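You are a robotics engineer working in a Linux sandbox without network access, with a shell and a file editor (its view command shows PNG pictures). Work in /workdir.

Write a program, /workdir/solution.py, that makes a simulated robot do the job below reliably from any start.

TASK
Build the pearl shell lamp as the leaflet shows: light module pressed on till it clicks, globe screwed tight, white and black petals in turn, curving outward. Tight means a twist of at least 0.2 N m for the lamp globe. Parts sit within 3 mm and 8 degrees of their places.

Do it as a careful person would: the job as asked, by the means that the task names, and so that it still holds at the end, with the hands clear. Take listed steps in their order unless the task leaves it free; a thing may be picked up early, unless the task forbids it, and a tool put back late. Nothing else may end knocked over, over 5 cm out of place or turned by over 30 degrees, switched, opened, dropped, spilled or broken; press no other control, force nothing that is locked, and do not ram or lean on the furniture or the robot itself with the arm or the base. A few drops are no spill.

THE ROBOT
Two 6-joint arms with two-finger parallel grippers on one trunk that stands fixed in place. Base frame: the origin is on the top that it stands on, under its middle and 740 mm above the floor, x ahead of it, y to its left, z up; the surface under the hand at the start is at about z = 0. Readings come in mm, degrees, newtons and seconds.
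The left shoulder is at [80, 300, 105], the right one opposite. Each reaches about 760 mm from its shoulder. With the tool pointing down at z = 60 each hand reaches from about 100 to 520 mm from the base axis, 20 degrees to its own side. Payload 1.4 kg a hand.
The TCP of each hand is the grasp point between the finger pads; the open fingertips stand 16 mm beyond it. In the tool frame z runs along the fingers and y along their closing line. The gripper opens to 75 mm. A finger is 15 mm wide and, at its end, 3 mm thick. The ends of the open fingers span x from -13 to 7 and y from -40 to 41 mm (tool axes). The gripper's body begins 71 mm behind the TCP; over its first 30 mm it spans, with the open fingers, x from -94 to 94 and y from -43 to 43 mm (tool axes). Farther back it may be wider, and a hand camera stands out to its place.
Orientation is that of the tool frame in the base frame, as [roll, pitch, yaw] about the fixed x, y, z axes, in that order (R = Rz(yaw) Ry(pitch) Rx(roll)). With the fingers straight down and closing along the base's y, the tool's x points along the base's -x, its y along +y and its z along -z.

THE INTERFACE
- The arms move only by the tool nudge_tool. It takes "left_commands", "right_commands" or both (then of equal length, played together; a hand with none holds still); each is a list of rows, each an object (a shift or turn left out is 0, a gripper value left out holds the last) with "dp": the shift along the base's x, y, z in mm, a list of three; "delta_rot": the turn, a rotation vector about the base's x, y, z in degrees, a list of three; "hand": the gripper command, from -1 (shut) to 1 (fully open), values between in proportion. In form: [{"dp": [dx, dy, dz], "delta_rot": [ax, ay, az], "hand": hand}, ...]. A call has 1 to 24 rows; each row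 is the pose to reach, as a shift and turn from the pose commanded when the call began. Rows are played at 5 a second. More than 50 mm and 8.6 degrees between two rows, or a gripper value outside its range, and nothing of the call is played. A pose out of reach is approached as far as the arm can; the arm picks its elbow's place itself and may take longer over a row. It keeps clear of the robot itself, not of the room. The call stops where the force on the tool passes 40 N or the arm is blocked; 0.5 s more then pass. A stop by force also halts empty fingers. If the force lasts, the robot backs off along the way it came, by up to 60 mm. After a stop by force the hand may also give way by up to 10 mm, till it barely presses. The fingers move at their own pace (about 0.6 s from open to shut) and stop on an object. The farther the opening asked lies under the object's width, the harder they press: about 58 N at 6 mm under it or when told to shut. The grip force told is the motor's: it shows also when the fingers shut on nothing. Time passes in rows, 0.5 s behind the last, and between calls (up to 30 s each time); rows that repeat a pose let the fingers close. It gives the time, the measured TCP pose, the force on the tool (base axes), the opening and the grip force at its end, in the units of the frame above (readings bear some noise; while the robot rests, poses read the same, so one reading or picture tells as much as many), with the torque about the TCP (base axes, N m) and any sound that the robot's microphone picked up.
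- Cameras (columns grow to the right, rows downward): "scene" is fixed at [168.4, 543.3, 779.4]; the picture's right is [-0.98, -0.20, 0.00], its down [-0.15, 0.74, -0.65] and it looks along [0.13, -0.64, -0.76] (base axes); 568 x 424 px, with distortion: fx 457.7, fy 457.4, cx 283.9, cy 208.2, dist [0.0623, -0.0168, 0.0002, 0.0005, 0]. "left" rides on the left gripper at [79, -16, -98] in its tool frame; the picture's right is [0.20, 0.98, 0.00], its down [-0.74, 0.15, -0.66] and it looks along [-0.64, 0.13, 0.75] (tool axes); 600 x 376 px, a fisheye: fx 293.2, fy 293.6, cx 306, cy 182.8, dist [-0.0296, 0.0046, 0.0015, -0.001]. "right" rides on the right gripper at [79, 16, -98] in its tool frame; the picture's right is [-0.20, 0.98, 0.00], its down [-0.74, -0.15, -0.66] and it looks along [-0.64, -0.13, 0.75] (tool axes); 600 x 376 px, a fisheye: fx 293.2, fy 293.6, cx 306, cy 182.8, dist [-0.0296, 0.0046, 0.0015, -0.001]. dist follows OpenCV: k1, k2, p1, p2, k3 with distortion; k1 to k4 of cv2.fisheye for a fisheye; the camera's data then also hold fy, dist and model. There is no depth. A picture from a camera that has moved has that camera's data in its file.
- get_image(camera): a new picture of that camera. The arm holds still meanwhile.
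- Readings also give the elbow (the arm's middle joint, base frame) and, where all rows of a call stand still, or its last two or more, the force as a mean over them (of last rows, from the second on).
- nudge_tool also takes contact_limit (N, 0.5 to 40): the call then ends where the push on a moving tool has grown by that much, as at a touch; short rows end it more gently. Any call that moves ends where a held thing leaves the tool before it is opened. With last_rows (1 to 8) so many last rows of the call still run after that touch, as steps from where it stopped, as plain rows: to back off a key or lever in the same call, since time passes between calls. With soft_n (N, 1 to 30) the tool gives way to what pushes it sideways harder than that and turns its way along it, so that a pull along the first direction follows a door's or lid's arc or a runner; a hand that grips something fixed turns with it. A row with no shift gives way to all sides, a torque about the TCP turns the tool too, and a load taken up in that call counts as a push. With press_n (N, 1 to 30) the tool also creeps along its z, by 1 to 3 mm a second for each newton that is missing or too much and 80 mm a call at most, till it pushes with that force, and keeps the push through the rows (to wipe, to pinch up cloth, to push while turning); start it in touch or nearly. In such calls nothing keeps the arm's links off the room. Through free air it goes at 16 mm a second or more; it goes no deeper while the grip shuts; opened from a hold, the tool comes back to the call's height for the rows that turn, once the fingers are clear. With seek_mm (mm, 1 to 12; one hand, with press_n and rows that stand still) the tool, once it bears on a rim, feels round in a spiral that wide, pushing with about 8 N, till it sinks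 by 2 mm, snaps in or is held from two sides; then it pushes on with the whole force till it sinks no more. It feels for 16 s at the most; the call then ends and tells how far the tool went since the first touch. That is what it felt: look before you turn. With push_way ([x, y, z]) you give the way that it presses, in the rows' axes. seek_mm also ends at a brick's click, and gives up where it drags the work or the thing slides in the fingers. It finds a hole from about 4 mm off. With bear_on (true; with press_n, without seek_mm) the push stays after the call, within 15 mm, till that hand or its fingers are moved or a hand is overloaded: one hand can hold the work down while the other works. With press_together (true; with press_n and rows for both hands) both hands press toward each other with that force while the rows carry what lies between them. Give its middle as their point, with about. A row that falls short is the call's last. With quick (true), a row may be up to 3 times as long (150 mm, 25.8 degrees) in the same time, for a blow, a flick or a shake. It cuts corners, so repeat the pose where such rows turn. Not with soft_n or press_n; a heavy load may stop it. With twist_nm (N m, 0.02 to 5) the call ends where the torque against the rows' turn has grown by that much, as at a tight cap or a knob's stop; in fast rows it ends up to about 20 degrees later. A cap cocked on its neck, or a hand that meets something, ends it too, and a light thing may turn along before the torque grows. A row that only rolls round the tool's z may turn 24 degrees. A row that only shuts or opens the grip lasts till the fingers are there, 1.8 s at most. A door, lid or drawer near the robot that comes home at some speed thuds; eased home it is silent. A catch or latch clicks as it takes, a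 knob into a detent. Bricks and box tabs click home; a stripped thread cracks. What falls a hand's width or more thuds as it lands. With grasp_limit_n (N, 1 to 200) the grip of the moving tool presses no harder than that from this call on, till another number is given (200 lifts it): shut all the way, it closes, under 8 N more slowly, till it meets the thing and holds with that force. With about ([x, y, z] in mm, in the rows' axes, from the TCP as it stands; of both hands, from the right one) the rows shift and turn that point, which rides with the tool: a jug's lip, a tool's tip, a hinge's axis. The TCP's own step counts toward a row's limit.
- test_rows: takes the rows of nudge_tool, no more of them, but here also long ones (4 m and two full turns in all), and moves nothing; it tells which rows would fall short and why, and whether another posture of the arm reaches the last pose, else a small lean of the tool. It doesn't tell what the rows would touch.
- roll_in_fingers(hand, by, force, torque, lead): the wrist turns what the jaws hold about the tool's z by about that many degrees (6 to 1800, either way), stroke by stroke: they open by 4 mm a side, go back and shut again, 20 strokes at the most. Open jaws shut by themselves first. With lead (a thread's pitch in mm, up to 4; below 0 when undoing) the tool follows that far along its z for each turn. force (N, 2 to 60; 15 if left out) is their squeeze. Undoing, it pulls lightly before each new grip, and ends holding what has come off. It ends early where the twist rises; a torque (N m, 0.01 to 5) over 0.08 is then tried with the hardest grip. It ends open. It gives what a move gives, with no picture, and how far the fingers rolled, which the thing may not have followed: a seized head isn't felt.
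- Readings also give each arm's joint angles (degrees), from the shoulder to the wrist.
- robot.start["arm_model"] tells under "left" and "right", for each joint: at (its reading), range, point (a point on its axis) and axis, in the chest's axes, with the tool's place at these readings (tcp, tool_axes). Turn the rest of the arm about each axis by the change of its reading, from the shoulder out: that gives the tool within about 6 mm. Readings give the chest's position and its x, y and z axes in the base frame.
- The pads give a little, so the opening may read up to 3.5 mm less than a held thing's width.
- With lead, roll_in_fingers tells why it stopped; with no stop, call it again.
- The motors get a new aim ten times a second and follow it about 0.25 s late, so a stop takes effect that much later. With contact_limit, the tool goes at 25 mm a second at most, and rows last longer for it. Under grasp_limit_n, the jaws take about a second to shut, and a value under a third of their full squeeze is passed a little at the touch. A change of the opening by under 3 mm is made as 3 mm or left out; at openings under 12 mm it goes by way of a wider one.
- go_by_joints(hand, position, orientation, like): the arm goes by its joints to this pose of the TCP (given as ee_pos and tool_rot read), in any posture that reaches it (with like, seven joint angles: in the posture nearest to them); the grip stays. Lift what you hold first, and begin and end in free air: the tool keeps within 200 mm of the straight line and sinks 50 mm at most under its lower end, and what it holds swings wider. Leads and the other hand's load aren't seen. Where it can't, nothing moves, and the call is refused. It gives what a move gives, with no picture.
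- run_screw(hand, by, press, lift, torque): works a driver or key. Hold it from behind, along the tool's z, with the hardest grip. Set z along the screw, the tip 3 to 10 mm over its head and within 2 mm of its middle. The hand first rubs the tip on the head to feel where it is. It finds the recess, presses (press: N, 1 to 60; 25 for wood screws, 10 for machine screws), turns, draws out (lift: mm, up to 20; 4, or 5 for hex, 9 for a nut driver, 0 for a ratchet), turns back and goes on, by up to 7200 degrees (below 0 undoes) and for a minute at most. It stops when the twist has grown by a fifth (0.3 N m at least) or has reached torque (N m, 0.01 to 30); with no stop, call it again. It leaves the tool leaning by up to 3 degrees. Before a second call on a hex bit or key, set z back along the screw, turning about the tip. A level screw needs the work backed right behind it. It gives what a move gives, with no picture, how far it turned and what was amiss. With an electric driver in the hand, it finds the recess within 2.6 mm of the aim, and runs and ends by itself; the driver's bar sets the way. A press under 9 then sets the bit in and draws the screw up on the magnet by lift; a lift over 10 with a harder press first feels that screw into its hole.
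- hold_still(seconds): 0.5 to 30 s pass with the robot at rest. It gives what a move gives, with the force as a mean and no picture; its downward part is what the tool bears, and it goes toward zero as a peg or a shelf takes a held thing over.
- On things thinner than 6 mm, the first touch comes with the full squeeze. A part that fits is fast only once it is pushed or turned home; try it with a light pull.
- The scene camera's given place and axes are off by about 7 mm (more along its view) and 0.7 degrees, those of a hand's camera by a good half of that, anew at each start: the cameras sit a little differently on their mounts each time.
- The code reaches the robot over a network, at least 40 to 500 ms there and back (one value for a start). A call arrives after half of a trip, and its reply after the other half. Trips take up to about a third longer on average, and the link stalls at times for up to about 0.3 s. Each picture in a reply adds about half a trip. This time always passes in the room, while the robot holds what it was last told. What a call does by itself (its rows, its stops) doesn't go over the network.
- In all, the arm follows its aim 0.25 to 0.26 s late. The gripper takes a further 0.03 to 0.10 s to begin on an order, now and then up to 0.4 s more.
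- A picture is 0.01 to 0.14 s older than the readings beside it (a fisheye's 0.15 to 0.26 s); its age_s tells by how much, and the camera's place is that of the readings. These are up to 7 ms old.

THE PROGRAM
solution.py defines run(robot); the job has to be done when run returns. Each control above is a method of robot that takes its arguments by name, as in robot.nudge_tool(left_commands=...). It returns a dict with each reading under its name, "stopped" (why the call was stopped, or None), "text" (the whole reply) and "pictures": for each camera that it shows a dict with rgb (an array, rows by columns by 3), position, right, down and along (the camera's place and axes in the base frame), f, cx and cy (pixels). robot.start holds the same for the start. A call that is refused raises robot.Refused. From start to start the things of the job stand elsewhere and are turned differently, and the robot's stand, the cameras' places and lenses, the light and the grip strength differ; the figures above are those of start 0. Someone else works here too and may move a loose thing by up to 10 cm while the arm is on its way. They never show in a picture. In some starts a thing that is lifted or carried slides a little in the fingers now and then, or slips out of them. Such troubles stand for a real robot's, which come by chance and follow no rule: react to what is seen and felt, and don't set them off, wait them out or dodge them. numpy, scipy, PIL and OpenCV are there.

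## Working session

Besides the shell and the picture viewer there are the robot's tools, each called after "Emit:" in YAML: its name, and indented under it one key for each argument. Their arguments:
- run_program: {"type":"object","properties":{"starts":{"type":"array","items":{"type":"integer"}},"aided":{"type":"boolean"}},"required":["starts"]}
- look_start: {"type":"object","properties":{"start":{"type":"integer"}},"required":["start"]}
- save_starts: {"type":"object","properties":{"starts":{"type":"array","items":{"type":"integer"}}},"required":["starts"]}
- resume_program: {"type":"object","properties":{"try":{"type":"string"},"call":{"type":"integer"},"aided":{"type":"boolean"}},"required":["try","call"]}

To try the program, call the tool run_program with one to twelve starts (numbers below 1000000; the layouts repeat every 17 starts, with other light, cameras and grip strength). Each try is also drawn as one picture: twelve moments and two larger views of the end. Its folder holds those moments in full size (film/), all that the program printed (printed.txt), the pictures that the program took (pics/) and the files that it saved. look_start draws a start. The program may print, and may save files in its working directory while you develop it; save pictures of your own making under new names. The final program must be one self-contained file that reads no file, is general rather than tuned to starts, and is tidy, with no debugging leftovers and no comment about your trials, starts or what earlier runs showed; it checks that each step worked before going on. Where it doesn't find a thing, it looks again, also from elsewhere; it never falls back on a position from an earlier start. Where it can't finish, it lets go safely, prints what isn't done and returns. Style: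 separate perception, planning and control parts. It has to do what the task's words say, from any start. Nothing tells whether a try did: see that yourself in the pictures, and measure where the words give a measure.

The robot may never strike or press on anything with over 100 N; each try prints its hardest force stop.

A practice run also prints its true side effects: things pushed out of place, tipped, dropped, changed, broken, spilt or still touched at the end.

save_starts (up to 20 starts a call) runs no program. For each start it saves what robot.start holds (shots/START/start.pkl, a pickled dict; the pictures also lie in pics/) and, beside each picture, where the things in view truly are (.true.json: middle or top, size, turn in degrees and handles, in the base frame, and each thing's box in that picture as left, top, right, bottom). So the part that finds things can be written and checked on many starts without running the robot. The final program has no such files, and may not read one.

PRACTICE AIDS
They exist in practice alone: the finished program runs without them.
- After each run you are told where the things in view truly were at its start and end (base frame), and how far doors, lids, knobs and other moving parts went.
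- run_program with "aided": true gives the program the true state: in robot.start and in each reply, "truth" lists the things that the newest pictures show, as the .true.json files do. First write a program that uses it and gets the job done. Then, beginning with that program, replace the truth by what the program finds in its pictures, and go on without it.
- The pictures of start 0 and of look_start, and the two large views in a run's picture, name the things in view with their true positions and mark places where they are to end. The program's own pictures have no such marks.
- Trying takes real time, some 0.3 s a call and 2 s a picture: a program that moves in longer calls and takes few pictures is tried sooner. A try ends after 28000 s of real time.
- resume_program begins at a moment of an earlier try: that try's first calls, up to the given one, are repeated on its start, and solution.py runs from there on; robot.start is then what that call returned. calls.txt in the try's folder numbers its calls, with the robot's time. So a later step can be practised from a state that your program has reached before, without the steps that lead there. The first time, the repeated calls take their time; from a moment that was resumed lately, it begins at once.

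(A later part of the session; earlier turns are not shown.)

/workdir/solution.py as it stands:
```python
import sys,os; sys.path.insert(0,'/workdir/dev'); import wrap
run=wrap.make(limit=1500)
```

```bash
cd /workdir; cat src/40_control.py
```

```text
# ======================================================================================
# CONTROL: moving a hand, and the skills built on that
# ======================================================================================

ROWS_PER_CALL, ROW_SHIFT, ROW_TURN = 24, 40.0, 7.4
FRICTION = np.array([0.04, 0.14, 0.03, 0.38, 0.38, 0.38])  # how far each joint trails its aim
STIFFNESS = np.array([350.0, 350, 350, 18, 14, 12])  # of the joints, in N m per radian
HARDEST_GRIP = 200
CAUGHT = 5.0  # the depth at which a round part can no longer miss its seat
PROBE = 11.0  # how far outside its slot a petal first touches the base
TWIST = 0.3  # in N m beyond the twist of the free thread


class Trouble(Exception):
    """A step has not gone as planned."""


class Stopped(Trouble):
    """A move has ended early."""


class Hand:
    """One arm with its gripper and its camera. Tool poses are true ones; joint angles are readings."""

    def __init__(self, robot, arm, heard):
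        self.robot, self.arm, self.side = robot, arm, arm.side
        self.read(robot.start)
        self.aim, self.bias, self.opening, self.heard = self.joints, np.zeros(6), OPEN, heard

    def read(self, reply):
        self.joints = inverse_kinematics(self.arm.sign, read_pose(reply, self.side))
        self.gap = reply[self.side + "_finger_gap"]
        self.twist = reply[self.side + "_moment"][2]

    @property
    def tool(self):
        return self.arm.tool(self.joints)

    def poses(self, joints):
        return link_poses(self.arm.sign, joints)[-1]

    def play(self, rows, **options):
        """Runs through rows of joint angles, with more rows between those that lie far apart."""
        if not np.isfinite(rows).all():
            raise Trouble(f"the {self.side} arm is too short for a move")
        filled, rows = [], list(np.clip(rows, JOINT_MIN + 0.5, JOINT_MAX - 0.5))
        for start, end in zip([self.aim, *rows], rows):
            poses = self.poses(np.linspace(start, end, 9))
            steps = difference(poses[1:], poses[:-1])
            count = 8 * max(norm(steps[:, :3], axis=1).max() / ROW_SHIFT, norm(steps[:, 3:], axis=1).max() / ROW_TURN)
            filled += list(np.linspace(start, end, int(count) + 2)[1:])
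        for chunk in np.array_split(np.array(filled), -(-len(filled) // ROWS_PER_CALL)):
            commands = [{"dp": step[:3].tolist(), "delta_rot": step[3:].tolist(), "hand": 2 * self.opening / OPEN - 1}
                        for step in difference(self.poses(chunk), self.poses(self.aim))]
            try:
                reply = self.robot.nudge_tool(**{self.side + "_commands": commands}, **options)
            except self.robot.Refused as refusal:
                raise Trouble(f"a move of the {self.side} arm was refused: {refusal}") from refusal
            self.read(reply)
            self.heard += re.findall("snap|pop|thud|crack", str(reply.get("heard")))
            short = re.search(r"out of reach[^\n;]*", reply["text"])
            if reply["stopped"] or short:
                self.aim = self.joints
                raise Stopped(f"the {self.side} arm stopped: {reply['stopped'] or short.group()}")
            self.aim = chunk[-1]

    def levers(self, joints, point):
        """For each joint, how it moves a point of the tool, in metres per radian."""
        tools = self.arm.tool(joints + np.r_[np.zeros((1, 6)), 0.01 * np.eye(6)])
        points = apply(tools, [apply(inv(tools[0]), point)])[:, 0]
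        return (points[1:] - points[0]) / 1000 / np.radians(0.01)

    def deflection(self, joints, point, force):
        """How far the joints have to be aimed beyond their places to push on a point of the tool with a force."""
        return np.degrees(self.levers(joints, point) @ force / STIFFNESS)

    def give(self, point):
        """By how many millimetres a newton lifts this point of the tool."""
        return 1000 * np.sum(self.levers(self.joints, point)[:, 2] ** 2 / STIFFNESS)

    def glide(self, tool, pace=15.0, hold=3, push=None):
        """Goes straight to a tool pose; push is a point and the force to put on it there."""
        goal = self.arm.joints_for(tool)
        if not joint_margin(goal) > -1:
            raise Trouble(f"the {self.side} arm can't reach its goal")
        start, end = self.poses([self.joints, goal])
        step = difference(end, start)
        count = int(max(norm(step[:3]) / pace, norm(step[3:]) / min(pace, 6))) + 1
        shares = np.minimum(np.arange(1, count + hold + 1) / count, 1)
        rows = inverse_kinematics(self.arm.sign, stepped(start, shares[:, None] * step))
        lead = FRICTION * np.clip((goal - self.joints) / 0.1, -1, 1)
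        self.play(rows + lead + self.bias + (self.deflection(goal, *push) if push else 0))

    def settle(self, tool, tries=3):
        """Comes to rest in free air at a pose, and learns how far the arm sags there."""
        for _ in range(tries):
            self.glide(tool)
            if norm(difference(tool, self.tool) * [1, 1, 0.6, 1.5, 1.5, 1]) < 1.3:
                break
            self.bias = self.bias + 0.4 * (self.arm.joints_for(tool) - self.joints)

    def rest(self, rows, **options):
        with suppress(Stopped):
            self.play([self.aim] * rows, **options)

    def open(self, gap):
        self.opening = float(min(gap, OPEN))
        self.rest(3)

    def shut(self, force):
        """Shuts the fingers and waits till they rest."""
        self.opening = 0.0
        for rows in (5, 2, 2, 2):
            before = self.gap
            self.rest(rows, grasp_limit_n=force)
            if abs(self.gap - before) < 0.3:
                break

    def fingers_in(self, view):
        return [(finger, inv(view.pose) @ self.tool) for finger in finger_shapes(self.gap)]

    def picture(self):
        return View(self.arm, self.robot.get_image(camera=self.side)["pictures"][self.side], self.gap)

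    def look(self):
        view = self.picture()
        view.mask_fingers()
        view.even_light()
        return view


def insert(hand, load, mouth, entry):
    """Sets a held part into its seat; mouth is its pose as it begins to enter. Tells how deep it went."""
    grasp = inv(load.pose)

    def place():
        return (inv(mouth) @ hand.tool @ load.pose)[:3, 3]

    def go(goal, force, share=1.0, pace=2.0):
        pose = entry.pose(mouth, goal, share)
        hand.glide(pose @ grasp, pace, push=(pose[:3, 3], mouth[:3, :3] @ force))

    hand.settle(entry.pose(mouth, entry.landing + 7 * UP) @ grasp)
    go(entry.landing, np.zeros(3))
    way, pull = entry.way, 0.0
    for step in range(10):
        before = place()
        if before[2] < -CAUGHT or way * before[0] > 7 or pull > 3 and before[2] < 2 - CAUGHT:
            break
        go(before + [1.5 * way * (step > 0), 0, -1.5], np.array([way * pull, 0, -1.5]))
        if step > 0 and way * (place() - before)[0] < 1:
            pull = min(pull + 1.2, 4.8)
    go(place() - 3 * UP, -UP, 0)
    stalls = 0
    while place()[2] > 0.7 - entry.depth and stalls < 1 + (place()[2] < -CAUGHT):
        before = place()
        go(before * [1, 1, 0] + max(before[2] - 5, -entry.depth - 1) * UP, -(1 + 2 * stalls) * UP, 0)
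        stalls += place()[2] > before[2] - 1
    return -place()[2]


class Watch:
    """One hand's camera following the petal that the other holds. Places are in the frame of the slot's mouth."""

    def __init__(self, world, watcher, holder, mouth):
        self.world, self.watcher, self.holder, self.mouth = world, watcher, holder, mouth
        load = world.loads[holder.side]
        self.held = replace(load, doubt=load.doubt + covariance([4, 4, 4, 1.5, 1.5, 1.5], inv(load.pose)))
        self.camera = None

    def aim(self, view, lamp):
        """Notes where the camera is, by the lamp's pose in its picture."""
        self.camera = self.world.base.pose @ inv(lamp) @ view.pose

    def look(self, pressed=False, view=None):
        """The place of the petal's foot. A pressing arm bends unseen by its readings, so that look isn't kept."""
        held, holder, world = self.held, self.holder, self.world
        if pressed:
            held = replace(held, doubt=held.doubt + covariance([0.8, 0.8, 1.8, 0.5, 0.5, 0.3], np.eye(4)))
        else:
            held.doubt = held.doubt + covariance([0.5, 0.5, 0.5, 0.3, 0.3, 0.3], shift(z=30))
        others = [(thing.shape, thing.pose) for thing in [world.base] + world.fitted]
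        others += [(finger, holder.tool) for finger in finger_shapes(holder.gap)]
        others = [(shape, inv(self.camera) @ pose) for shape, pose in others]
        seen = held.follow(view or self.watcher.look(), inv(holder.tool) @ self.camera, others)
        if not (held.fills(holder.gap) and (seen or pressed)):
            raise Trouble(f"the {held.kind} can't be seen over its slot")
        return (inv(self.mouth) @ holder.tool @ held.pose)[:3, 3]

    def touched(self, miss):
        """Takes in that the foot was seen so much too low when it touched the base's top."""
        held = self.held
        up = np.r_[(self.holder.tool @ held.pose)[2, :3], 0, 0, 0]
        gain = held.doubt @ up / (up @ held.doubt @ up + 1.5 ** 2)
        held.pose, self.mouth = held.pose @ screw(gain * miss), shift(z=(up @ gain - 1) * miss) @ self.mouth


def plant(hand, watch, entry):
    """Feels a held petal into its slot, with a look after each move. Tells how deep it went.

    The tab's lowest corner first touches the base's top, which shows how far off it is seen. It is then set down
    till it sinks into the slot, hops along that to its end, and is pushed home upright.
    """
    mirror, give = np.array([entry.way, 1, 1]), hand.give(watch.mouth[:3, 3])
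    top = -apply(entry.pose(np.eye(4), np.zeros(3)), oblong(-7.5, 7.5, -2, 2, 0))[:, 2].min()

    def tool(place, share):
        return entry.pose(watch.mouth, mirror * place, share) @ inv(watch.held.pose)

    def hover(place):
        for _ in range(2):
            hand.settle(tool(place, 1), tries=1)
            if norm(mirror * watch.look() - place) < 2.5:
                break

    def push(place, share, force):
        hand.glide(tool(place - force * give * UP, share), 2.5)
        return mirror * watch.look(pressed=True)

    x, y, _ = mirror * entry.landing
    hover([x, PROBE, top + 4])
    for low in (top - 3.5, top - 7.5, top - 11.5):
        place = push([x, PROBE, low], 1, 2)
        if place[2] > low + 1:
            break
    hand.glide(shift(z=6) @ hand.tool, 4, hold=0)
    watch.touched(np.clip(0.9 * (top - place[2]), -4, 4))
    aims = y + np.linspace(-3, 3, 31)
    chances = np.exp(-((aims - y) / 2.1) ** 2)
    for back in (0, 0, 1.5, 0, 2.5):
        aim = aims[chances.argmax()]
        hover([x - back, aim + 0.5, top + 4])
        place = push([x - back, aim, top - 3.5], 1, 2)
        if place[2] < top - 1.6:
            break
        chances *= np.prod([1 - 0.7 * np.exp(-((aims - tried) / 0.7) ** 2) for tried in (aim, place[1])], 0)
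    else:
        return 0.0
    place, lift = push(place + [1, -0.5, -2], SIDE_LEAN, 1.5), -0.3 - 0.6 * give
    for _ in range(6):
        if place[2] < -3.2 or place[0] > 3 or place[2] > 1.2 and place[0] > 0 or lift > 1.5:
            break
        hop = place + [np.clip(4 - place[0], 2.5, 4.5), 0, 0]
        hand.glide(tool(hop + lift * UP, SIDE_LEAN), 6, hold=1)
        before, place = place, push(hop - 1.5 * UP, SIDE_LEAN, 1.5)
        lift += 0.8 * (place[0] < before[0] + 1.2)
    stalls = 0
    for _ in range(7):
        goal = np.maximum(place * [0.6, 0.6, 1] + [2 * (place[2] > -5), 0, -5], -entry.depth - 1)
        before, place = place, push(goal, 0, 2 + 2 * stalls)
        stalls += place[2] > before[2] - 0.7
        if place[2] > -1.5 or place[2] < 2.5 - entry.depth or stalls > (place[2] < -5):
            break
    return -place[2]


def press(hand, tool):
    """Presses down with the fingertips, harder and harder, till something clicks."""
    tip, earlier = apply(tool, -FINGERTIP[:3, 3]), len(hand.heard)
    hand.shut(HARDEST_GRIP)
    hand.settle(shift(z=6) @ tool)
    hand.glide(tool, pace=2)
    for force in range(8, 50, 5):
        hand.glide(shift(z=-0.4 * force) @ tool, push=(tip, -force * UP))
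        if "snap" in hand.heard[earlier:]:
            break
    hand.glide(shift(z=10) @ tool, pace=8)


def drag(hand, start, end):
    """Presses lightly on what lies under the fingertips at one tool pose and slides it toward another.

    Gives how far the fingertips went.
    """
    pressed = shift(z=-0.5 - 3 * hand.give(apply(start, -FINGERTIP[:3, 3])))
    hand.shut(HARDEST_GRIP)
    hand.settle(shift(z=6) @ start)
    hand.glide(pressed @ start, pace=3)
    before = hand.tool
    hand.glide(pressed @ end, pace=3)
    way = difference(hand.tool, before)[:3] * [1, 1, 0]
    hand.glide(shift(z=12) @ hand.tool, pace=4, hold=0)
    return way


def turn_stroke(hand, stroke, force, split=1):
    """Grips at the first of these tool poses, turns through them, lets go and comes back.

    Gives the share of the stroke that was turned, and whether the twist rose; split slows it by so many times.
    """
    rows = hand.arm.joints_for(shift(z=np.linspace(0, -len(stroke) / 10, len(stroke))) @ stroke) + hand.bias
    hand.glide(stroke[0])
    hand.shut(force)
    held = abs(hand.gap - ROUND_PARTS["globe"][0]) < 5
    try:
        if held:
            slowed = [np.linspace(start, end, split + 1)[1:] for start, end in zip(rows, rows[1:])]
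            hand.play(np.concatenate(slowed), twist_nm=TWIST)
        resisted = held and -hand.twist > TWIST + 0.1
    except Stopped:
        resisted = True
    reached = norm(rows - hand.joints, axis=1).argmin()
    hand.open(OPEN)
    hand.play(rows[reached::-1])
    if not held:
        raise Trouble("the globe is not between the fingers")
    return reached / (len(rows) - 1), resisted
```

```bash
cd /workdir; cat src/20_vision.py
```

```text
# ======================================================================================
# PERCEPTION: colours, outlines, the arms' true poses and where the things are
# ======================================================================================

SWATCHES = np.array([  # material; log brightness, red/green and blue/green beside the table's; their spreads
    (BRASS, 0.15, 0.120, -0.420, 0.20, 0.030, 0.090), (BRASS, -0.31, 0.195, -0.700, 0.30, 0.032, 0.140),
    (BRASS, -0.73, 0.273, -0.945, 0.20, 0.040, 0.140), (BRASS, -1.35, 0.520, -1.020, 0.24, 0.110, 0.230),
    (BLUE, -0.23, -0.177, 0.309, 0.30, 0.051, 0.060), (BLUE, -0.51, -0.343, 0.476, 0.32, 0.058, 0.050),
    (BLUE, -0.57, -0.519, 0.589, 0.30, 0.066, 0.040),
    (ORANGE, 0.13, 0.151, -0.048, 0.17, 0.041, 0.048), (ORANGE, -0.10, 0.245, -0.187, 0.17, 0.025, 0.050),
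    (ORANGE, -0.28, 0.305, -0.353, 0.20, 0.022, 0.065), (ORANGE, -0.45, 0.356, -0.546, 0.22, 0.024, 0.070),
    (CREAM, 0.34, 0.009, -0.090, 0.14, 0.011, 0.023), (CREAM, 0.08, 0.037, -0.138, 0.22, 0.015, 0.027),
    (WHITE, 0.43, -0.030, 0.040, 0.12, 0.012, 0.024), (WHITE, 0.40, -0.012, -0.010, 0.11, 0.014, 0.035),
    (PEARL, 0.53, -0.074, 0.103, 0.13, 0.020, 0.016), (PEARL, 0.27, -0.062, 0.066, 0.16, 0.028, 0.022),
    (PEARL, 0.00, -0.060, 0.065, 0.16, 0.022, 0.022),
    (TEAL, -0.42, -0.135, 0.116, 0.22, 0.041, 0.053), (TEAL, -0.88, -0.240, 0.110, 0.20, 0.046, 0.040),
    (TEAL, -0.95, -0.150, 0.190, 0.17, 0.044, 0.040), (TEAL, -1.05, -0.357, 0.048, 0.18, 0.079, 0.040),
    (WOOD, 0.19, 0.099, -0.231, 0.15, 0.012, 0.022), (WOOD, 0.07, 0.082, -0.189, 0.30, 0.012, 0.021),
    (WOOD, -0.39, 0.126, -0.281, 0.20, 0.016, 0.036),
    (DARK, -0.85, -0.044, 0.093, 0.25, 0.024, 0.032), (DARK, -1.20, -0.011, 0.052, 0.28, 0.032, 0.040),
    (TABLE, 0.00, 0.000, 0.000, 0.10, 0.010, 0.014), (TABLE, -0.25, 0.005, -0.008, 0.22, 0.016, 0.022)],
    np.float32)
STRANGE_COLOUR = 1.0  # the likelihood of a colour that belongs to no known material


def beliefs(colours, favoured=None):
    """For each colour, the chance of each material; a favoured one gets the benefit of the doubt."""
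    mean, weight = SWATCHES[:, 1:4], SWATCHES[:, 4:] ** -2
    flat = colours.reshape(-1, 3)
    distance = flat ** 2 @ weight.T - 2 * flat @ (mean * weight).T + np.sum(mean ** 2 * weight, 1)
    tail = 1 / (1 + distance / 12) ** 2
    member = (SWATCHES[:, :1] == np.arange(TABLE + 1)) * np.sqrt(weight.prod(1))[:, None].astype(np.float32)
    likelihood = (tail * tail * tail * tail @ member).reshape(colours.shape[:-1] + (-1,))
    if favoured is not None:
        likelihood *= 1 + 4 * (favoured[..., None] == np.arange(TABLE + 1))
    return likelihood / (likelihood.sum(-1, keepdims=True) + STRANGE_COLOUR)


def log_colours(rgb):
    red, green, blue = np.moveaxis(np.log(rgb.astype(np.float32) + 8), -1, 0)
    return np.stack([(red + green + blue) / 3, red - green, blue - green], -1)


def sample(image, pixels):
    pixels = pixels.astype(np.float32)
    return cv2.remap(image, pixels[..., 0], pixels[..., 1], cv2.INTER_LINEAR)


def picture_pose(picture):
    axes = np.array([picture["right"], picture["down"], picture["along"]]).T
    return make_pose(picture["position"], Rotation.from_matrix(axes).as_matrix())


def read_pose(reply, side):
    rotation = Rotation.from_euler("xyz", reply[side + "_tool_rot"], degrees=True)
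    return make_pose(reply[side + "_ee_pos"], rotation.as_matrix())


class Camera:
    """A hand's fisheye camera: its lens, its useful field, and the table's colour as it shows it."""

    def __init__(self, picture):
        self.focal = np.array([picture["f"], picture["fy"]])
        self.centre = np.array([picture["cx"], picture["cy"]])
        self.bend = np.r_[np.asarray(picture["dist"])[::-1], 1]
        self.table_colour = np.array([4.68, 0.065, -0.09], np.float32)
        rows, columns = picture["rgb"].shape[:2]
        self.grid = self.rays(np.stack(np.meshgrid(np.arange(columns), np.arange(rows)), -1)).astype(np.float32)
        self.field = ((self.grid[..., 2] > 0.56) & (np.arange(rows) < 290)[:, None]).astype(np.uint8) * 255

    def project(self, points):
        radius = np.maximum(norm(points[..., :2], axis=-1, keepdims=True), 1e-9)
        angle = np.minimum(np.arctan2(radius, points[..., 2:]), 1.5)
        return self.centre + self.focal * points[..., :2] / radius * angle * np.polyval(self.bend, angle ** 2)

    def rays(self, pixels):
        flat = (pixels - self.centre) / self.focal
        angle = bent = np.maximum(norm(flat, axis=-1, keepdims=True), 1e-9)
        for _ in range(5):
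            angle = bent / np.polyval(self.bend, angle ** 2)
        return np.concatenate([flat / bent * np.sin(angle), np.cos(angle)], -1)


class ArmModel:
    """Where a hand and its camera truly are for given joint readings.

    The unknowns are six joint offsets, a shift of the arm, the sag of three joints and the camera's mount.
    """

    EXPECTED = np.r_[0, -0.1, -0.45, 0, 0, 0, 2.3, 0, 3.5, 0.85, 0.75, 0.1, 0, 0, 0, -0.3, 0.1, 0]
    SPREAD = np.r_[0.5, 0.4, 0.5, 2.5, 1.8, 3.5, 1.8, 1.5, 1.5, 0.25, 0.35, 0.3, 4, 4, 4, 0.3, 0.3, 0.3]
    MOUNT = np.array([78.5, -16.3, -97.7])

    def __init__(self, side, start):
        self.side, self.sign = side, SIDES[side]
        self.camera = Camera(start["pictures"][side])
        self.told_mount = inv(read_pose(start, side)) @ picture_pose(start["pictures"][side])
        self.start_joints = inverse_kinematics(self.sign, read_pose(start, side))
        self.values = self.EXPECTED.copy()

    @property
    def mount(self):
        return make_pose(self.MOUNT * [1, self.sign, 1], self.told_mount[:3, :3]) @ screw(self.values[12:])

    def errors(self, joints):
        """True joint angles minus their readings."""
        lean, forearm, hand = (np.radians(np.sum(joints[..., 1:k], -1)) for k in (2, 3, 4))
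        wrist = np.sin(hand)
        elbow = 0.7 * np.sin(forearm - 0.24) + 0.3 * wrist
        shoulder = 0.6 * (np.sin(lean) + elbow)
        sag = np.stack([shoulder, elbow, wrist], -1) * self.values[9:12]
        return self.values[:6] + np.concatenate([0 * sag[..., :1], sag, 0 * sag[..., :2]], -1)

    @property
    def origin(self):
        """The arm's shift; where the arm starts, its readings put the tool about right."""
        read, true = link_poses(self.sign, self.start_joints + [0 * self.values[:6], self.values[:6]])[-1][:, :3, 3]
        return shift(*(self.values[6:9] + read - true))

    def links(self, joints):
        origin = self.origin
        return [origin @ pose for pose in link_poses(self.sign, joints + self.errors(joints))]

    def tool(self, joints):
        return self.links(joints)[-1]

    def joints_for(self, tool):
        joints = inverse_kinematics(self.sign, inv(self.origin) @ tool)
        return joints - self.errors(joints - self.errors(joints))


class View:
    """One picture of a hand's camera."""

    def __init__(self, arm, picture, gap):
        self.arm, self.camera, self.gap = arm, arm.camera, gap
        self.rgb = cv2.GaussianBlur(np.ascontiguousarray(picture["rgb"]), (0, 0), 0.7)
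        self.joints = inverse_kinematics(arm.sign, picture_pose(picture) @ inv(arm.told_mount))
        self.free = self.camera.field.copy()

    @property
    def pose(self):
        return self.arm.tool(self.joints) @ self.arm.mount

    def mask_fingers(self):
        between = np.linspace(0, 1, 5)[:, None, None]
        cover = np.zeros_like(self.free)
        for finger in finger_shapes(self.gap):
            rings = apply(inv(self.arm.mount), finger.points).reshape(-1, 4, 3)
            for upper, lower in zip(rings, rings[1:]):
                pixels = self.camera.project(upper + between * (lower - upper)).reshape(-1, 2)
                cv2.fillConvexPoly(cover, cv2.convexHull(np.round(pixels).astype(np.int32)), 255)
        self.free[cv2.dilate(cover, np.ones((5, 5), np.uint8)) > 0] = 0

    def even_light(self):
        """Takes out shade and bright patches, going by the table around each place."""
        colours = self.colours(self.rgb[2::4, 2::4])
        table = (norm(colours[..., 1:], axis=2) < 0.035) & (abs(colours[..., 0] + 0.15) < 0.45)
        table = (table & (self.free[2::4, 2::4] > 0)).astype(np.float32)
        shade = cv2.GaussianBlur(table * colours[..., 0], (0, 0), 7) / (cv2.GaussianBlur(table, (0, 0), 7) + 0.05)
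        gain = np.exp(-cv2.resize(shade, self.rgb.shape[1::-1]))[..., None]
        self.rgb = np.clip((self.rgb + np.float32(8)) * gain - 7.5, 0, 255).astype(np.uint8)

    def colours(self, rgb):
        return log_colours(rgb) - self.camera.table_colour

    def on_plane(self, rays, height):
        """Where rays of this camera meet a level plane; far away for those that don't."""
        pose = self.pose
        rays = rays @ pose[:3, :3].T
        return pose[:3, 3] + rays * (height - pose[2, 3]) / np.minimum(rays[..., 2:], -1e-3)

    def shows(self, points):
        """Which of these points, given in the camera's frame, are in the picture and clear of the hand."""
        return sample(self.free, self.camera.project(points)[None])[0] == 255

    @cached_property
    def slots(self):
        """The rays to dark marks on an orange ground, and the marks' areas."""
        red = self.rgb[..., 0].astype(np.float32)
        ground = cv2.morphologyEx(red, cv2.MORPH_CLOSE, np.ones((19, 19), np.uint8))
        count, labels, boxes, _ = cv2.connectedComponentsWithStats((red < 0.6 * ground).astype(np.uint8))
        marks = []
        for label, (left, top, width, height, area) in enumerate(boxes):
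            window = np.s_[top - 4:top + height + 4, left - 4:left + width + 4]
            if not 8 <= area <= 900 or min(left, top) < 4 or self.free[window].min() == 0:
                continue
            near, gap, far = (cv2.dilate((labels[window] == label).astype(np.uint8), np.ones((k, k), np.uint8)) > 0
                              for k in (3, 5, 7))
            around = self.colours(self.rgb[window][far & ~gap])
            if np.mean(beliefs(around)[:, ORANGE] > 0.3) < 0.75:
                continue
            light, dark = np.median(red[window][far & ~gap]), np.percentile(red[window][labels[window] == label], 40)
            weight = np.clip(((light - red[window]) / max(light - dark, 1) - 0.2) / 0.6, 0, 1) * near
            rows, columns = np.indices(weight.shape)
            size = max(weight.sum(), 1)
            marks.append([left - 4 + np.sum(weight * columns) / size, top - 4 + np.sum(weight * rows) / size, size])
        marks = np.reshape(marks, (-1, 3))
        return self.camera.rays(marks[:, :2]), marks[:, 2]

    @cached_property
    def lights(self):
        """The rays to small yellow marks."""
        _, red, blue = np.moveaxis(self.colours(self.rgb), -1, 0)
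        yellow = (blue < -0.4) & (red < 0.05 - 0.2 * blue) & (self.free > 0)
        _, _, boxes, centres = cv2.connectedComponentsWithStats(yellow.astype(np.uint8))
        return self.camera.rays(centres[(boxes[:, 4] > 6) & (boxes[:, 4] < 200)])


def learn_table_colour(views):
    """Sets the colour that a camera's pictures are compared with."""
    colours = []
    for view in views:
        x, y, _ = np.moveaxis(view.on_plane(view.camera.grid[::4, ::4], 0), -1, 0)
        table = (view.free[::4, ::4] > 0) & (x > 80) & (x < 470) & (abs(y) < 500)
        colours.append(log_colours(view.rgb[::4, ::4][table]))
    colours, camera = np.concatenate(colours), views[0].camera
    for width in (0.2, 0.07):
        alike = norm((colours - camera.table_colour) * [0.2, 1, 1], axis=1) < width
        if alike.any():
            camera.table_colour = np.median(colours[alike], 0)


# ---- fitting a shape's outline in one picture ----

def covariance(spreads, frame):
    """The covariance of a thing's pose, from spreads along and about the axes of a frame within the thing."""
    rotation = frame[:3, :3]
    lever = np.cross(frame[:3, 3], rotation.T).T * np.pi / 180
    carry = np.block([[rotation, lever], [np.zeros((3, 3)), rotation]]) * spreads
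    return carry @ carry.T


def find_edges(view, pixels, normals, materials, reach):
    """How far along each normal its material ends, and how clear that is (0 to 1).

    Petals mirror what is around them, so a white one also ends where it gets warmer, a black one where it gets lighter.
    """
    offsets = np.arange(-np.ceil(reach) - 3.5, np.ceil(reach) + 3.6, 0.5)
    track = pixels[:, None] + offsets[:, None] * normals[:, None]
    colours = view.colours(sample(view.rgb, track))
    belief = np.take_along_axis(beliefs(colours, materials[:, None]), materials[:, None, None], 2)[..., 0]
    bright, warm = colours[..., 0], colours[..., 1] - colours[..., 2]
    shiny = (np.clip(1 - warm / 0.55, 0, 1) * (bright > -0.9) * (materials[:, None] == PEARL)
             + np.clip(np.minimum(-0.7 - 2.5 * bright, 3 - 3 * warm), 0, 1) * (materials[:, None] == TEAL))
    total = np.cumsum(np.pad([belief, shiny], ((0, 0), (0, 0), (1, 0))), 2)
    mean = (total[..., 5:] - total[..., :-5]) / 5
    drop = np.maximum(mean[..., :-8] - mean[..., 8:], 0).max(0)
    change = (colours[:, 8:-4] - colours[:, 4:-8]) * [1, 2, 2]
    contrast = norm(change * np.exp(colours[:, 6:-6, :1]), axis=2)
    free = cv2.erode(sample(view.free, track), np.ones((1, 7), np.uint8))[:, 6:-6] == 255
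    offsets = offsets[6:-6]
    best = 1 + np.argmax((drop * np.sqrt(contrast) * free * np.exp(-0.5 * (offsets / reach) ** 2))[:, 1:-1], 1)
    rows = np.arange(len(best))
    before, peak, after = (np.sqrt(drop[rows, best + k]) * contrast[rows, best + k] for k in (-1, 0, 1))
    fine = np.clip(0.25 * (before - after) / np.minimum(before - 2 * peak + after, -1e-6), -0.4, 0.4)
    return offsets[best] + fine, np.clip(2.5 * drop[rows, best] - 0.4, 0, 1) * free[rows, best]


@dataclass(eq=False)
class Sighting:
    """What one picture tells of a thing's pose in the camera's frame."""

    arm: ArmModel
    joints: np.ndarray
    pose: np.ndarray
    weights: np.ndarray = field(default_factory=lambda: np.zeros((6, 6)))
    offset: np.ndarray = field(default_factory=lambda: np.zeros(6))
    seen: float = 0.0  # the share of the outline that is in view
    match: float = 0.0  # the share of that which was found
    marks: int = 0  # how many of the base's slots or of the module's lights were found
    tone: float = 0.0  # the log brightness of the thing's face beside the table's

    @property
    def quality(self):
        return max(self.match * min(self.seen / 0.25, 1), min(self.marks / 5, 1))

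    @property
    def good(self):
        return self.quality > 0.5


def unhidden(points, pose, others):
    """Which points of a shape at this pose lie behind none of the other shapes."""
    hidden = np.zeros(len(points), bool)
    for other, other_pose in others:
        hidden |= other.hides(inv(other_pose)[:3, 3], apply(inv(other_pose) @ pose, points))
    return ~hidden


def outline_terms(view, shape, pose, reach, others):
    """Points of the outline, the ways out of it, how far out the edges were found, and how clearly."""
    points, steps, outward, materials = shape.outline(inv(pose)[:3, 3])
    if len(points) < 8:
        return None
    visible = view.shows(apply(pose, points)) & unhidden(points, pose, others)
    if visible.sum() < 8:
        return None
    points, steps, outward, materials = points[visible], steps[visible], outward[visible], materials[visible]
    placed = apply(pose, points)
    pixels = view.camera.project(placed)
    normals = unit(view.camera.project(apply(pose, points + 0.1 * outward)) - pixels)
    offsets, clarity = find_edges(view, pixels, normals, materials, reach)
    found = view.camera.rays(pixels + offsets[:, None] * normals) @ pose[:3, :3]
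    misses = view.camera.focal[0] * np.sum(outward * (found - unit(placed) @ pose[:3, :3]), 1)
    lengths = norm(view.camera.project(apply(pose, points + steps)) - pixels, axis=1)
    return points, outward, misses, clarity, np.minimum(lengths / 5, 1), visible.mean()


def slot_terms(view, pose, reach):
    """The same for the middles of those of the base's slots that show in full, with two ways for each."""
    points = apply(turn("z", np.arange(6) * 60.0), [[SLOT_RING, 0, BASE_TOP]])[:, 0]
    (found, areas), focal, terms = view.slots, view.camera.focal[0], []
    for point, offset in zip(points, points - inv(pose)[:3, 3]):
        ray = unit(offset)
        area = SLOT_AREA * -ray[2] * (focal / norm(offset)) ** 2 / np.sinc(np.arccos(found[:, 2]) / np.pi)
        misses = focal * (found @ pose[:3, :3] - ray)[(areas > 0.85 * area) & (areas < 1.2 * area + 8)]
        if len(misses) and norm(misses, axis=1).min() < reach:
            across = unit(np.cross(ray, UP))
            terms += [np.r_[point, way, way @ misses[norm(misses, axis=1).argmin()]]
                      for way in (across, np.cross(ray, across))]
    terms = np.reshape(terms, (-1, 7))
    return terms[:, :3], terms[:, 3:6], terms[:, 6]


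def light_terms(view, pose, reach):
    """The same for the ring of lights on the module's top, with one way for each."""
    eye, found = inv(pose)[:3, 3], view.lights @ pose[:3, :3]
    outward = unit((eye + found * (LIGHT_HEIGHT - eye[2]) / np.minimum(found[:, 2:], -0.1)) * [1, 1, 0])
    points = LIGHT_RING * outward + LIGHT_HEIGHT * UP
    ways, misses = unit(np.cross(np.cross(UP, outward), points - eye)), found - unit(points - eye)
    near = (view.camera.focal[0] * norm(misses, axis=1) < reach) & (found[:, 2] < -0.1)
    return points[near], ways[near], view.camera.focal[0] * np.sum(ways * misses, 1)[near]


MARK_TERMS = {SHAPES["base"]: slot_terms, SHAPES["module"]: light_terms}


def sight(view, shape, expected, doubt, others=(), wobble=(0.4, 0.12)):
    """Fits a shape near its expected pose in the camera's frame; doubt is that pose's covariance."""
    sighting = Sighting(view.arm, view.joints, expected)
    focal, eye = view.camera.focal[0], inv(expected)
    moves = np.c_[np.tile(np.eye(3), (2, 1)), np.cross(shape.points[[0, -1], None], np.eye(3)).reshape(6, 3) / 57.3]
    spread = np.sqrt(np.max(np.sum(moves @ doubt * moves, 1)))
    reach = np.clip(1.5 * spread * focal / norm(shape.middle - eye[:3, 3]), 3, 16)
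    prior = inv(doubt)
    for reach in [r for r in reach * 0.65 ** np.arange(5) if r > 2.8] + [2.5, 2.5]:
        pose = sighting.pose
        terms = outline_terms(view, shape, pose, reach, others)
        if terms is None:
            return Sighting(view.arm, view.joints, expected)
        points, ways, misses, clarity, share, sighting.seen = terms
        sighting.match = np.average((clarity > 0.3) & (abs(misses) < 1.5), weights=share + 1e-6)
        weights, swell = clarity * share / 0.7 ** 2, np.ones(len(points))
        if shape in MARK_TERMS:
            more = MARK_TERMS[shape](view, pose, reach + 1.5)
            more = [values[unhidden(more[0], pose, others)] for values in more]
            points, ways, misses = (np.concatenate(pair) for pair in zip((points, ways, misses), more))
            sighting.marks = len(np.unique(more[0], axis=0))
            weights = np.r_[weights / (1 + min(sighting.marks, 5)), np.full(len(more[0]), 25.0)]
            swell = np.r_[swell, 0 * more[2]]
        scale = focal / norm(apply(pose, points), axis=1)[:, None]
        slopes = np.c_[ways * scale, np.cross(points, ways) * scale * np.pi / 180, swell]
        pull = np.r_[prior @ unscrew(inv(pose) @ expected), 0]
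        stiffness = block_diag(prior, 1 / 0.45 ** 2)
        step = np.zeros(7)
        for width in (reach, reach / 2, reach / 3):
            weighted = slopes.T * weights / (1 + ((misses - slopes @ step) / width) ** 2) ** 2
            step = np.linalg.solve(weighted @ slopes + stiffness, weighted @ misses + pull)
        sighting.pose = pose @ screw(step[:6])
    face = apply(sighting.pose, shape.skin)
    face = sample(view.rgb, view.camera.project(face)[None])[0][view.shows(face)]
    sighting.tone = np.median(view.colours(face)[:, 0]) if len(face) else 0.0
    information, slope = weighted @ slopes, weighted @ (misses - slopes[:, :6] @ step[:6])
    share = information[:6, 6] / (information[6, 6] + stiffness[6, 6])
    information, slope = information[:6, :6] - np.outer(share, information[6, :6]), slope[:6] - share * slope[6]
    blur = inv(np.eye(6) + information @ covariance(np.repeat(wobble, 3), eye))
    values, axes = np.linalg.eigh((blur @ information + (blur @ information).T) / 2)
    roots = np.sqrt(np.maximum(values, 1e-6))
    sighting.weights, sighting.offset = (axes * roots).T, axes.T @ blur @ slope / roots * (values > 1e-6)
    return sighting
```

```bash
cd /workdir; cat dev/ev.py; cat dev/wrap.py; cat dev/o.sh; cat dev/fol.py
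```

```text
from wrap import *
import lib
np.set_printoptions(precision=2,suppress=True,linewidth=220)
class Run:
    def __init__(s,run):
        s.dir=glob.glob(f'/workdir/runs/{run}*')[0]; d=pickle.load(open(s.dir+'/log.pkl','rb')); s.log={n:(a,k,r) for n,a,k,r in d['log']}; s.ev=d['ev']; s.arms=d['arms']
    def view(s,n,gap=None):
        a,k,r=s.log[n]; h=k['camera']; p={**r['pic'],'rgb':cv2.imread(f'{s.dir}/v/{n}.png')[...,::-1].copy()}
        m=n
        while gap is None: m-=1; gap=s.log[m][2].get(h+'_finger_gap')
        v=View(s.arms[h],p,gap); v.raw=p['rgb']; v.mask_fingers(); v.even_light(); v.truth=r.get('truth'); return v
    def job(s,n):
        j=pickle.load(open(f'{s.dir}/ck/{n}.pkl','rb')); W=j.world
        if 'free_ahead' not in W.__dict__:
            W.free_ahead=np.full(len(ACROSS),470.); T=W.things
            if n and os.path.exists(f'{s.dir}/ck/42.pkl'): W.things=pickle.load(open(f'{s.dir}/ck/42.pkl','rb')).world.things
            W.note_free_table(); W.things=T
        return j
def over(v,items,k=3,size=(400,400),at=None,mask=False):
    im=cv2.resize(v.raw,None,fx=k,fy=k,interpolation=cv2.INTER_CUBIC)
    if mask: im[cv2.resize(v.free,None,fx=k,fy=k,interpolation=0)==0]//=2
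    for shape,T,col in items:
        for u in v.camera.project(apply(T,shape.outline(inv(T)[:3,3])[0])): cv2.circle(im,tuple(np.round((u+.5)*k-.5).astype(int)),1,col,-1)
    c=(v.camera.project(apply(items[0][1],items[0][0].middle)) if at is None else np.array(at))*k
    x=int(np.clip(c[0]-size[0]/2,0,im.shape[1]-size[0])); y=int(np.clip(c[1]-size[1]/2,0,im.shape[0]-size[1]))
    return np.ascontiguousarray(im[y:y+size[1],x:x+size[0]][::-1,::-1])
def tile(R,n,k=2,size=(400,400)):
    v=R.view(n); it=[]
    for e in R.ev:
        if e['n']!=n: continue
        if e['k']=='load': S=SHAPES[e['after'].kind]; it+=[(S,inv(e['camera'])@e['after'].pose,(255,0,0)),(S,inv(e['camera'])@e['before'].pose,(0,255,0))]
        else: it+=[(SHAPES[e['kind']],e['after'],(255,0,255))]
    im=over(v,it,k,size) if it else cv2.resize(v.raw[::-1,::-1],size); cv2.putText(im,str(n),(4,16),0,.55,(255,255,0),2); return im
if __name__=='__main__':
    k=float(sys.argv[1]); ims=[]
    for a in sys.argv[2:]:
        run,ns=a.split(':'); R=Run(run); ims+=[tile(R,int(n),k,(400,400) if k>1.1 else (int(600*k),int(376*k))) for n in ns.split(',')]
    if os.path.exists('/workdir/view/a.png'): os.remove('/workdir/view/a.png')
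    lib.sheet(ims,min(len(ims),3 if k>1.1 or k<.8 else 2))
"""dev harness: traces the job, stores checkpoints and views; solution.py = 'from wrap import *'"""
import sys,pickle,time,contextlib,traceback,os,re,glob,copy,json
sys.path.insert(0,'/workdir/dev')
import lamp
from lamp import *
NAME={'lamp base':'base','lamp battery':'battery','light module':'module','lamp globe':'globe','white shell petal':'white petal','black shell petal':'black petal'}
class Log:
    def __init__(s,robot,n=0): s.r=robot; s.start=robot.start; s.Refused=robot.Refused; s.n=n; s.log=[]; s.t=0; s.last=robot.start; s.pic=0; s.truth=robot.start.get('truth',[])
    def __getattr__(s,name):
        f=getattr(s.r,name)
        def g(**k):
            r=f(**k); s.n+=1; s.t=r.get('time_s',s.t); s.truth=r.get('truth') or s.truth
            lite={a:b for a,b in r.items() if a not in('pictures',)}
            if name=='get_image':
                s.pic+=1; p=r['pictures'][k['camera']]; lite['pic']={a:b for a,b in p.items() if a!='rgb'}; os.makedirs('v',exist_ok=True); cv2.imwrite(f'v/{s.n}.png',p['rgb'][...,::-1]); s.lastpic=s.n
            else: s.last=r
            if r.get('heard'): print(f'   [{s.n}] heard',r['heard'])
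            s.log.append((s.n,name,k,lite)); return r
        return g
R=None; EV=[]
def f1(x): return np.array2string(np.asarray(x,float),precision=1,suppress_small=True,max_line_width=200).replace('  ',' ').replace('  ',' ')
def near(kind,p):
    T=[t for t in R.truth if NAME.get(t['name'])==kind]
    if not T: return None
    t=min(T,key=lambda t:norm(np.array(t['centre'])-p)); return t
def cen(kind,pose): return apply(pose,[0,13.5,49] if is_petal(kind) else [0,0,{'base':31,'battery':20,'module':12,'globe':39}[kind]])
def tr(kind,pose):
    c=cen(kind,pose); t=near(kind,c)
    return '' if t is None else f"truth {t['centre']} tilt {t['tilt']} err {f1(c-t['centre'])} dtilt {angle_between(pose[:3,2],UP)-t['tilt']:.1f}"
def hook(owner,name,after=None,before=None):
    f=getattr(owner,name)
    def g(*a,**k):
        c=before(*a,**k) if before else None
        r=f(*a,**k)
        if after: after(r,c,*a,**k)
        return r
    setattr(owner,name,g)
def say(*a): print(f'[{R.n} {R.t:.0f}s]',*a,flush=True)
def strip(job):
    j=copy.copy(job); j.__dict__.pop("stages",None); j.hands={h:copy.copy(x) for h,x in job.hands.items()}
    for x in j.hands.values(): x.robot=None
    return j
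Camera.__getstate__=lambda s:{**s.__dict__,'grid':None,'field':None}
def _set(s,d): s.__dict__.update(d); s.grid=s.rays(np.stack(np.meshgrid(np.arange(600),np.arange(376)),-1)).astype(np.float32); s.field=((s.grid[...,2]>.56)&(np.arange(376)<290)[:,None]).astype(np.uint8)*255
Camera.__setstate__=_set
LAST=[]
def install():
    def ck(job,action):
        os.makedirs('ck',exist_ok=True); pickle.dump(strip(job),open(f'ck/{R.n}.pkl','wb'))
        if R.n>LIMIT[0] or STOP[0](job): raise SystemExit
    hook(Job,'advance',before=ck)
    def exc(j,f):
        if not isinstance(sys.exc_info()[1],Trouble): print('BUG',traceback.format_exc()[-900:])
    hook(Job,'recover',before=exc)
    hook(Job,'survey',after=lambda r,c,j:say('survey: base',f1(j.world.base.pose[:2,3]),'missing',j.world.missing()))
    hook(Job,'search',before=lambda j,k:say('search',k,f1(j.last_seen)),after=lambda r,c,j,k:say('  found',f1(j.world.things[-1].middle),'ev %.2f'%j.world.things[-1].evidence,tr(k,j.world.things[-1].pose)))
    hook(Job,'turn_base',before=lambda j,a:say('base turn',a,'yaw %.1f'%heading(j.world.base.pose[:,0])),after=lambda r,c,j,a:say('  yaw now %.1f'%heading(j.world.base.pose[:,0])))
    hook(Job,'pick',before=lambda j,t,s:say('PICK',t.kind,s.side,f'cost {s.cost:.1f} w {s.grasp.width} open {s.grasp.opening} gc {s.grasp.cost:.1f} at',f1(t.middle),'down',f1(angle_between(s.tool[:3,2],-UP))))
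    hook(Job,'drag_aside',before=lambda j,t,s,T:say('DRAG',t.kind,s,f1(t.middle),'up' if t.pose[2,1]>0 else 'down','by',f1(T[1][:2,3]-T[0][:2,3]),'down',f1(angle_between(T[0][:3,2],-UP)),tr(t.kind,t.pose)),after=lambda r,c,j,t,s,T:say('  now',f1(t.middle),tr(t.kind,t.pose)))
    hook(lamp,'drag',after=lambda r,c,*a:say('  tip went',f1(r)))
    hook(Job,'hand_over',before=lambda j,h,s:say('PASS',f'cost {s.cost:.1f}',f1(s.pose[:3,3])))
    hook(Job,'lay',before=lambda j,s:say('LAY',s.side,f'cost {s.cost:.1f}',f1(s.pose[:3,3])))
    hook(Job,'fit',before=lambda j,s:say('FIT',s.side,f'cost {s.cost:.1f}',f1(s.pose[:3,3]),'down',f1(angle_between(s.tool[:3,2],-UP))))
    hook(Job,'press_module',before=lambda j:say('PRESS'),after=lambda r,c,j:say('  clicked',j.clicked))
    hook(Job,'screw_globe',before=lambda j:say('SCREW'),after=lambda r,c,j:say('  tight',j.tight))
    hook(Job,'take',before=lambda j,h,k,g,p:say('  take',tr(k,p)),after=lambda r,c,j,h,k,g,p:say('  gap',h.gap,'slip',f1(unscrew(r.pose@g.tool))))
    hook(World,'sight_lamp',after=lambda r,c,w,v:say('  lamp',r is not None,'slots',LAST[-1].marks,'seen %.2f m %.2f'%(LAST[-1].seen,LAST[-1].match),tr('base',r) if r is not None else ''))
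    hook(World,'sight_fitted',after=lambda r,c,w,v,t:say('  fitted',t.kind,r is not None and f1(unscrew(r)),'seen %.2f m %.2f'%(LAST[-1].seen,LAST[-1].match),tr(t.kind,t.pose)))
    hook(lamp,'vantage',after=lambda r,c,room,tool,*a:say('  vantage',f1(difference(r,tool)[:3])) if norm(difference(r,tool))>1 else 0)
    def sg(r,c,view,shape,expected,doubt,others=(),wobble=None):
        LAST.append(r); del LAST[:-9]
    hook(lamp,'sight',after=sg)
    def rf0(l,view,camera,*a): LAST.clear(); return copy.copy(l)
    def rf(r,c,l,view,camera,others=(),wobble=(.3,.1)):
        b=max(LAST,key=lambda f:f.quality); EV.append(dict(k='load',n=R.lastpic,before=c,after=copy.copy(l),camera=camera,others=others,wobble=wobble,side=view.arm.side,gap=view.gap))
        say('  load','own' if not others else 'other',r,len(LAST),'seen %.2f q %.2f'%(b.seen,b.quality),'step',f1(unscrew(inv(c.pose)@l.pose)),'sd',f1(np.sqrt(np.diag(l.doubt))),tr(l.kind,view.pose@inv(camera)@l.pose))
    hook(Load,'refine',after=rf,before=rf0)
    def ws(r,c,w,view,thing,doubt,**k):
        if R.n>45: EV.append(dict(k='thing',n=getattr(view,'n',0),kind=thing.kind,before=inv(view.pose)@thing.pose,after=r.pose,doubt=doubt,side=view.arm.side,gap=view.gap,seen=r.seen,match=r.match,slots=r.marks))
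    hook(World,'sight',after=ws)
    hook(Hand,'picture',after=lambda r,c,h:setattr(r,'n',R.n))
    def ins0(hand,load,mouth,entry,*a):
        P=[]; g=hand.glide
        def gl(*a,**k): g(*a,**k); P.append((inv(mouth)@hand.tool@load.pose)[:3,3])
        hand.glide=gl; return P
    def ins(r,P,hand,*a): del hand.glide; say('  insert',f1(r),' '.join(f1(p) for p in P),R.last[hand.side+'_ft_force'])
    hook(lamp,'turn_stroke',after=lambda r,c,h,s,f,split=1:say('  stroke',len(s),'tilt %.0f'%angle_between(s[0][:3,2],-UP),f1(r),'twist',[x[3].get(h.side+'_moment') for x in R.log[-4:] if 'twist_nm' in x[2]],[x[3].get('stopped') for x in R.log[-4:] if 'twist_nm' in x[2]]))
    hook(lamp,'insert',after=ins,before=ins0)
    hook(Job,'fit_petal',before=lambda j,s:(say('FITP',s.side,f'cost {s.cost:.1f}',f1(s.pose[:3,3]),'az %.0f'%heading(s.pose[:,1]),'down',f1(angle_between(s.tool[:3,2],-UP))),G.update(step=s,toured=False,mouth=s.pose@shift(z=14),hand=j.hands[s.side])))
    hook(lamp,'watch_posts',after=lambda r,c,*a:G.update(posts=r))
    def fo(r,c,l,view,camera,others):
        b=max(LAST,key=lambda f:f.quality); h=G['hand']; M=inv(G['mouth'])@h.tool; d=(M@camera)[:3,3]
        EV.append(dict(k='load',n=view.n,before=c,after=copy.copy(l),camera=camera,others=others,side=view.arm.side,gap=view.gap,M=M,follow=True,tag=G.get('tag')))
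        eye='%.0f/%.0f/%.0f'%(wrapped(heading(d)-90),90-angle_between(d,UP),norm(d)); new=norm(d-G.get('d',0))>5; G['d']=d; i1=lambda x:','.join('%.0f'%v for v in x); d1=lambda x:','.join('%.1f'%v for v in x)
        say('' if r else 'MISS','m%.0f'%(100*b.match),'h%d'%len(LAST) if len(LAST)>1 else '','eye '+eye+' s%.2f'%b.seen if new else '',G.pop('cmd',''),'at',d1((M@l.pose)[:3,3]),'r',i1(unscrew(M@l.pose)[3:]),'st',d1(((M@l.pose)-(M@c.pose))[:3,3]),'Fz %.0f'%R.last[h.side+'_ft_force'][2],'err'+tr(l.kind,h.tool@l.pose).split('err')[-1] if new else '')
    hook(Load,'follow',after=fo,before=lambda l,*a:(LAST.clear(),copy.copy(l))[1])
    def gl0(h,tool,pace=15.,hold=3,push=None):
        w=G.get('watch')
        if w is not None and h is w.holder: G['cmd']='go '+','.join('%.1f'%v for v in (inv(w.mouth)@tool@w.held.pose)[:3,3])
    hook(Hand,'glide',before=gl0)
    hook(Watch,'touched',before=lambda w,h:w.mouth[2,3],after=lambda r,c,w,h:(G.update(mouth=w.mouth),say('  raise %.1f of %.1f'%(h+w.mouth[2,3]-c,h))))
    hook(lamp,'plant',before=lambda h,w,e:G.update(watch=w),after=lambda r,c,*a:(say('  planted',f1(r)),G.pop('watch')))
G={}
LIMIT=[10**9]; STOP=[lambda job:False]
def make(resume=None,limit=10**9,stop=None,prepare=None):
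    LIMIT[0]=limit
    if stop: STOP[0]=stop
    def run(robot):
        global R
        R=Log(robot); install(); job=None; t0=time.process_time()
        with open('out.txt','w') as f, contextlib.redirect_stdout(f):
            try:
                if resume:
                    job=pickle.load(open(f'/workdir/runs/{resume[0]}/ck/{resume[1]}.pkl','rb')); R.n=resume[1]
                    for h in job.hands.values(): h.robot=R; h.__dict__.pop('glide',None)
                else: job=Job(R)
                G['job']=job
                if prepare: prepare(job)
                job.run()
            except SystemExit: say('stopped by harness')
            except BaseException: traceback.print_exc(file=f)
            finally:
                say('END cpu %.0f'%(time.process_time()-t0)); pickle.dump(dict(log=R.log,ev=EV,arms=job.world.arms),open('log.pkl','wb'))
        L=open('out.txt').read().splitlines(); print(sum('Trying' in l for l in L),'troubles;',' | '.join(L[-2:])[-200:])
    return run
def petals_only(job,skip_white=False):
    job.survey(); W=job.world; b=W.base.pose
    for k,z in(('battery',40),('module',62),('globe',44)): W.things.append(Thing(k,b@shift(z=z),seat=shift(z=z)))
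    job.heard.append('snap'); job.tight=True; job.base_turns=6
    if skip_white:
        st=job.stages; job.stages=lambda:[s for s in st() if 'white' not in s[0]]
def drops(job,kinds,height=110,tilt=25):
    """provokes one drop for each of these kinds after the pick"""
    todo=list(kinds); f=Job.carry_on
    def g(j,side,load):
        if load.kind not in todo: return f(j,side,load)
        todo.remove(load.kind); h=j.hands[side]
        for t in (tilt,-tilt,0):
            goal=shift(z=height-h.tool[2,3])@h.tool@turn('y',t)
            if joint_margin(h.arm.joints_for(goal))>3: j.reach(side,goal); break
        h.open(OPEN); h.rest(8); h.picture(); t=near(load.kind,h.tool[:3,3]); say('DROP',load.kind,f1(h.tool[:3,3]),t and (t['centre'],t['tilt']))
        raise Trouble('dropped')
    Job.carry_on=g
def balks(job,counts):
    """the first inserts of these kinds count as failed"""
    f=lamp.insert
    def g(hand,load,*a):
        if counts.get(load.kind,0)>0: counts[load.kind]-=1; say('BALK'); return 0.
        return f(hand,load,*a)
    lamp.insert=g
#!/bin/bash
# o.sh run [from-call] [n lines] [width]
grep -v "^   \[" /workdir/runs/$1*/out.txt | sed -E "s/\{'name': 'lamp globe', 'centre': (\[[^]]*\]).*'yaw': ([-0-9.]*).*/\1 \2/; s/ sd \[[^]]*\]//; s/; the commanded pose is now the measured one//; s/truth \[[^]]*\] //" | awk -v f=${2:-0} '/^\[[0-9]+ /{n=substr($1,2)+0} n>=f' | cut -c1-${4:-260} | awk '{k=substr($0,index($0,"]")+1); if(k!=p1 && k!=p2) print; p2=p1; p1=k}' | head -${3:-60}
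from dots import *
def tilef(R,n,k=4,size=330,raw=False):
    e=[e for e in R.ev if e['n']==n and e.get('follow')][-1]; v=R.view(n); S=SHAPES[e['after'].kind]; T=inv(e['camera'])@e['after'].pose
    t=outline_terms(v,S,T,2.5,e['others']); im=cv2.resize(np.clip(v.rgb*1.25,0,255).astype(np.uint8),None,fx=k,fy=k,interpolation=cv2.INTER_CUBIC)
    if t and not raw:
      for p,m,c in zip(v.camera.project(apply(T,t[0])),t[2],t[3]):
        cv2.circle(im,tuple(np.round((p+.5)*k-.5).astype(int)),1,(0,255,0) if c>.3 and abs(m)<1.5 else (255,0,0) if c<=.3 else (0,80,255),-1)
      for p in v.camera.project(apply(inv(e['M']@e['camera']),oblong(-8,8,-2.5,2.5,0))): cv2.circle(im,tuple(np.round((p+.5)*k-.5).astype(int)),1,(255,255,0),-1)
    c=v.camera.project(apply(T,[0,0,28]))*k; x=int(np.clip(c[0]-size/2,0,im.shape[1]-size)); y=int(np.clip(c[1]-size/2,0,im.shape[0]-size))
    im=np.ascontiguousarray(im[y:y+size,x:x+size][::-1,::-1]); cv2.putText(im,str(n),(4,16),0,.55,(255,255,0),2); return im
if __name__=='__main__':
    ims=[]; k=float(sys.argv[1])
    for a in sys.argv[2:]:
        run,ns=a.split(':'); R=Run(run); ims+=[tilef(R,int(n.rstrip('r')),k,raw=n[-1]=='r') for n in ns.split(',')]
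    if os.path.exists('/workdir/view/a.png'): os.remove('/workdir/view/a.png')
    lib.sheet(ims,4)
```

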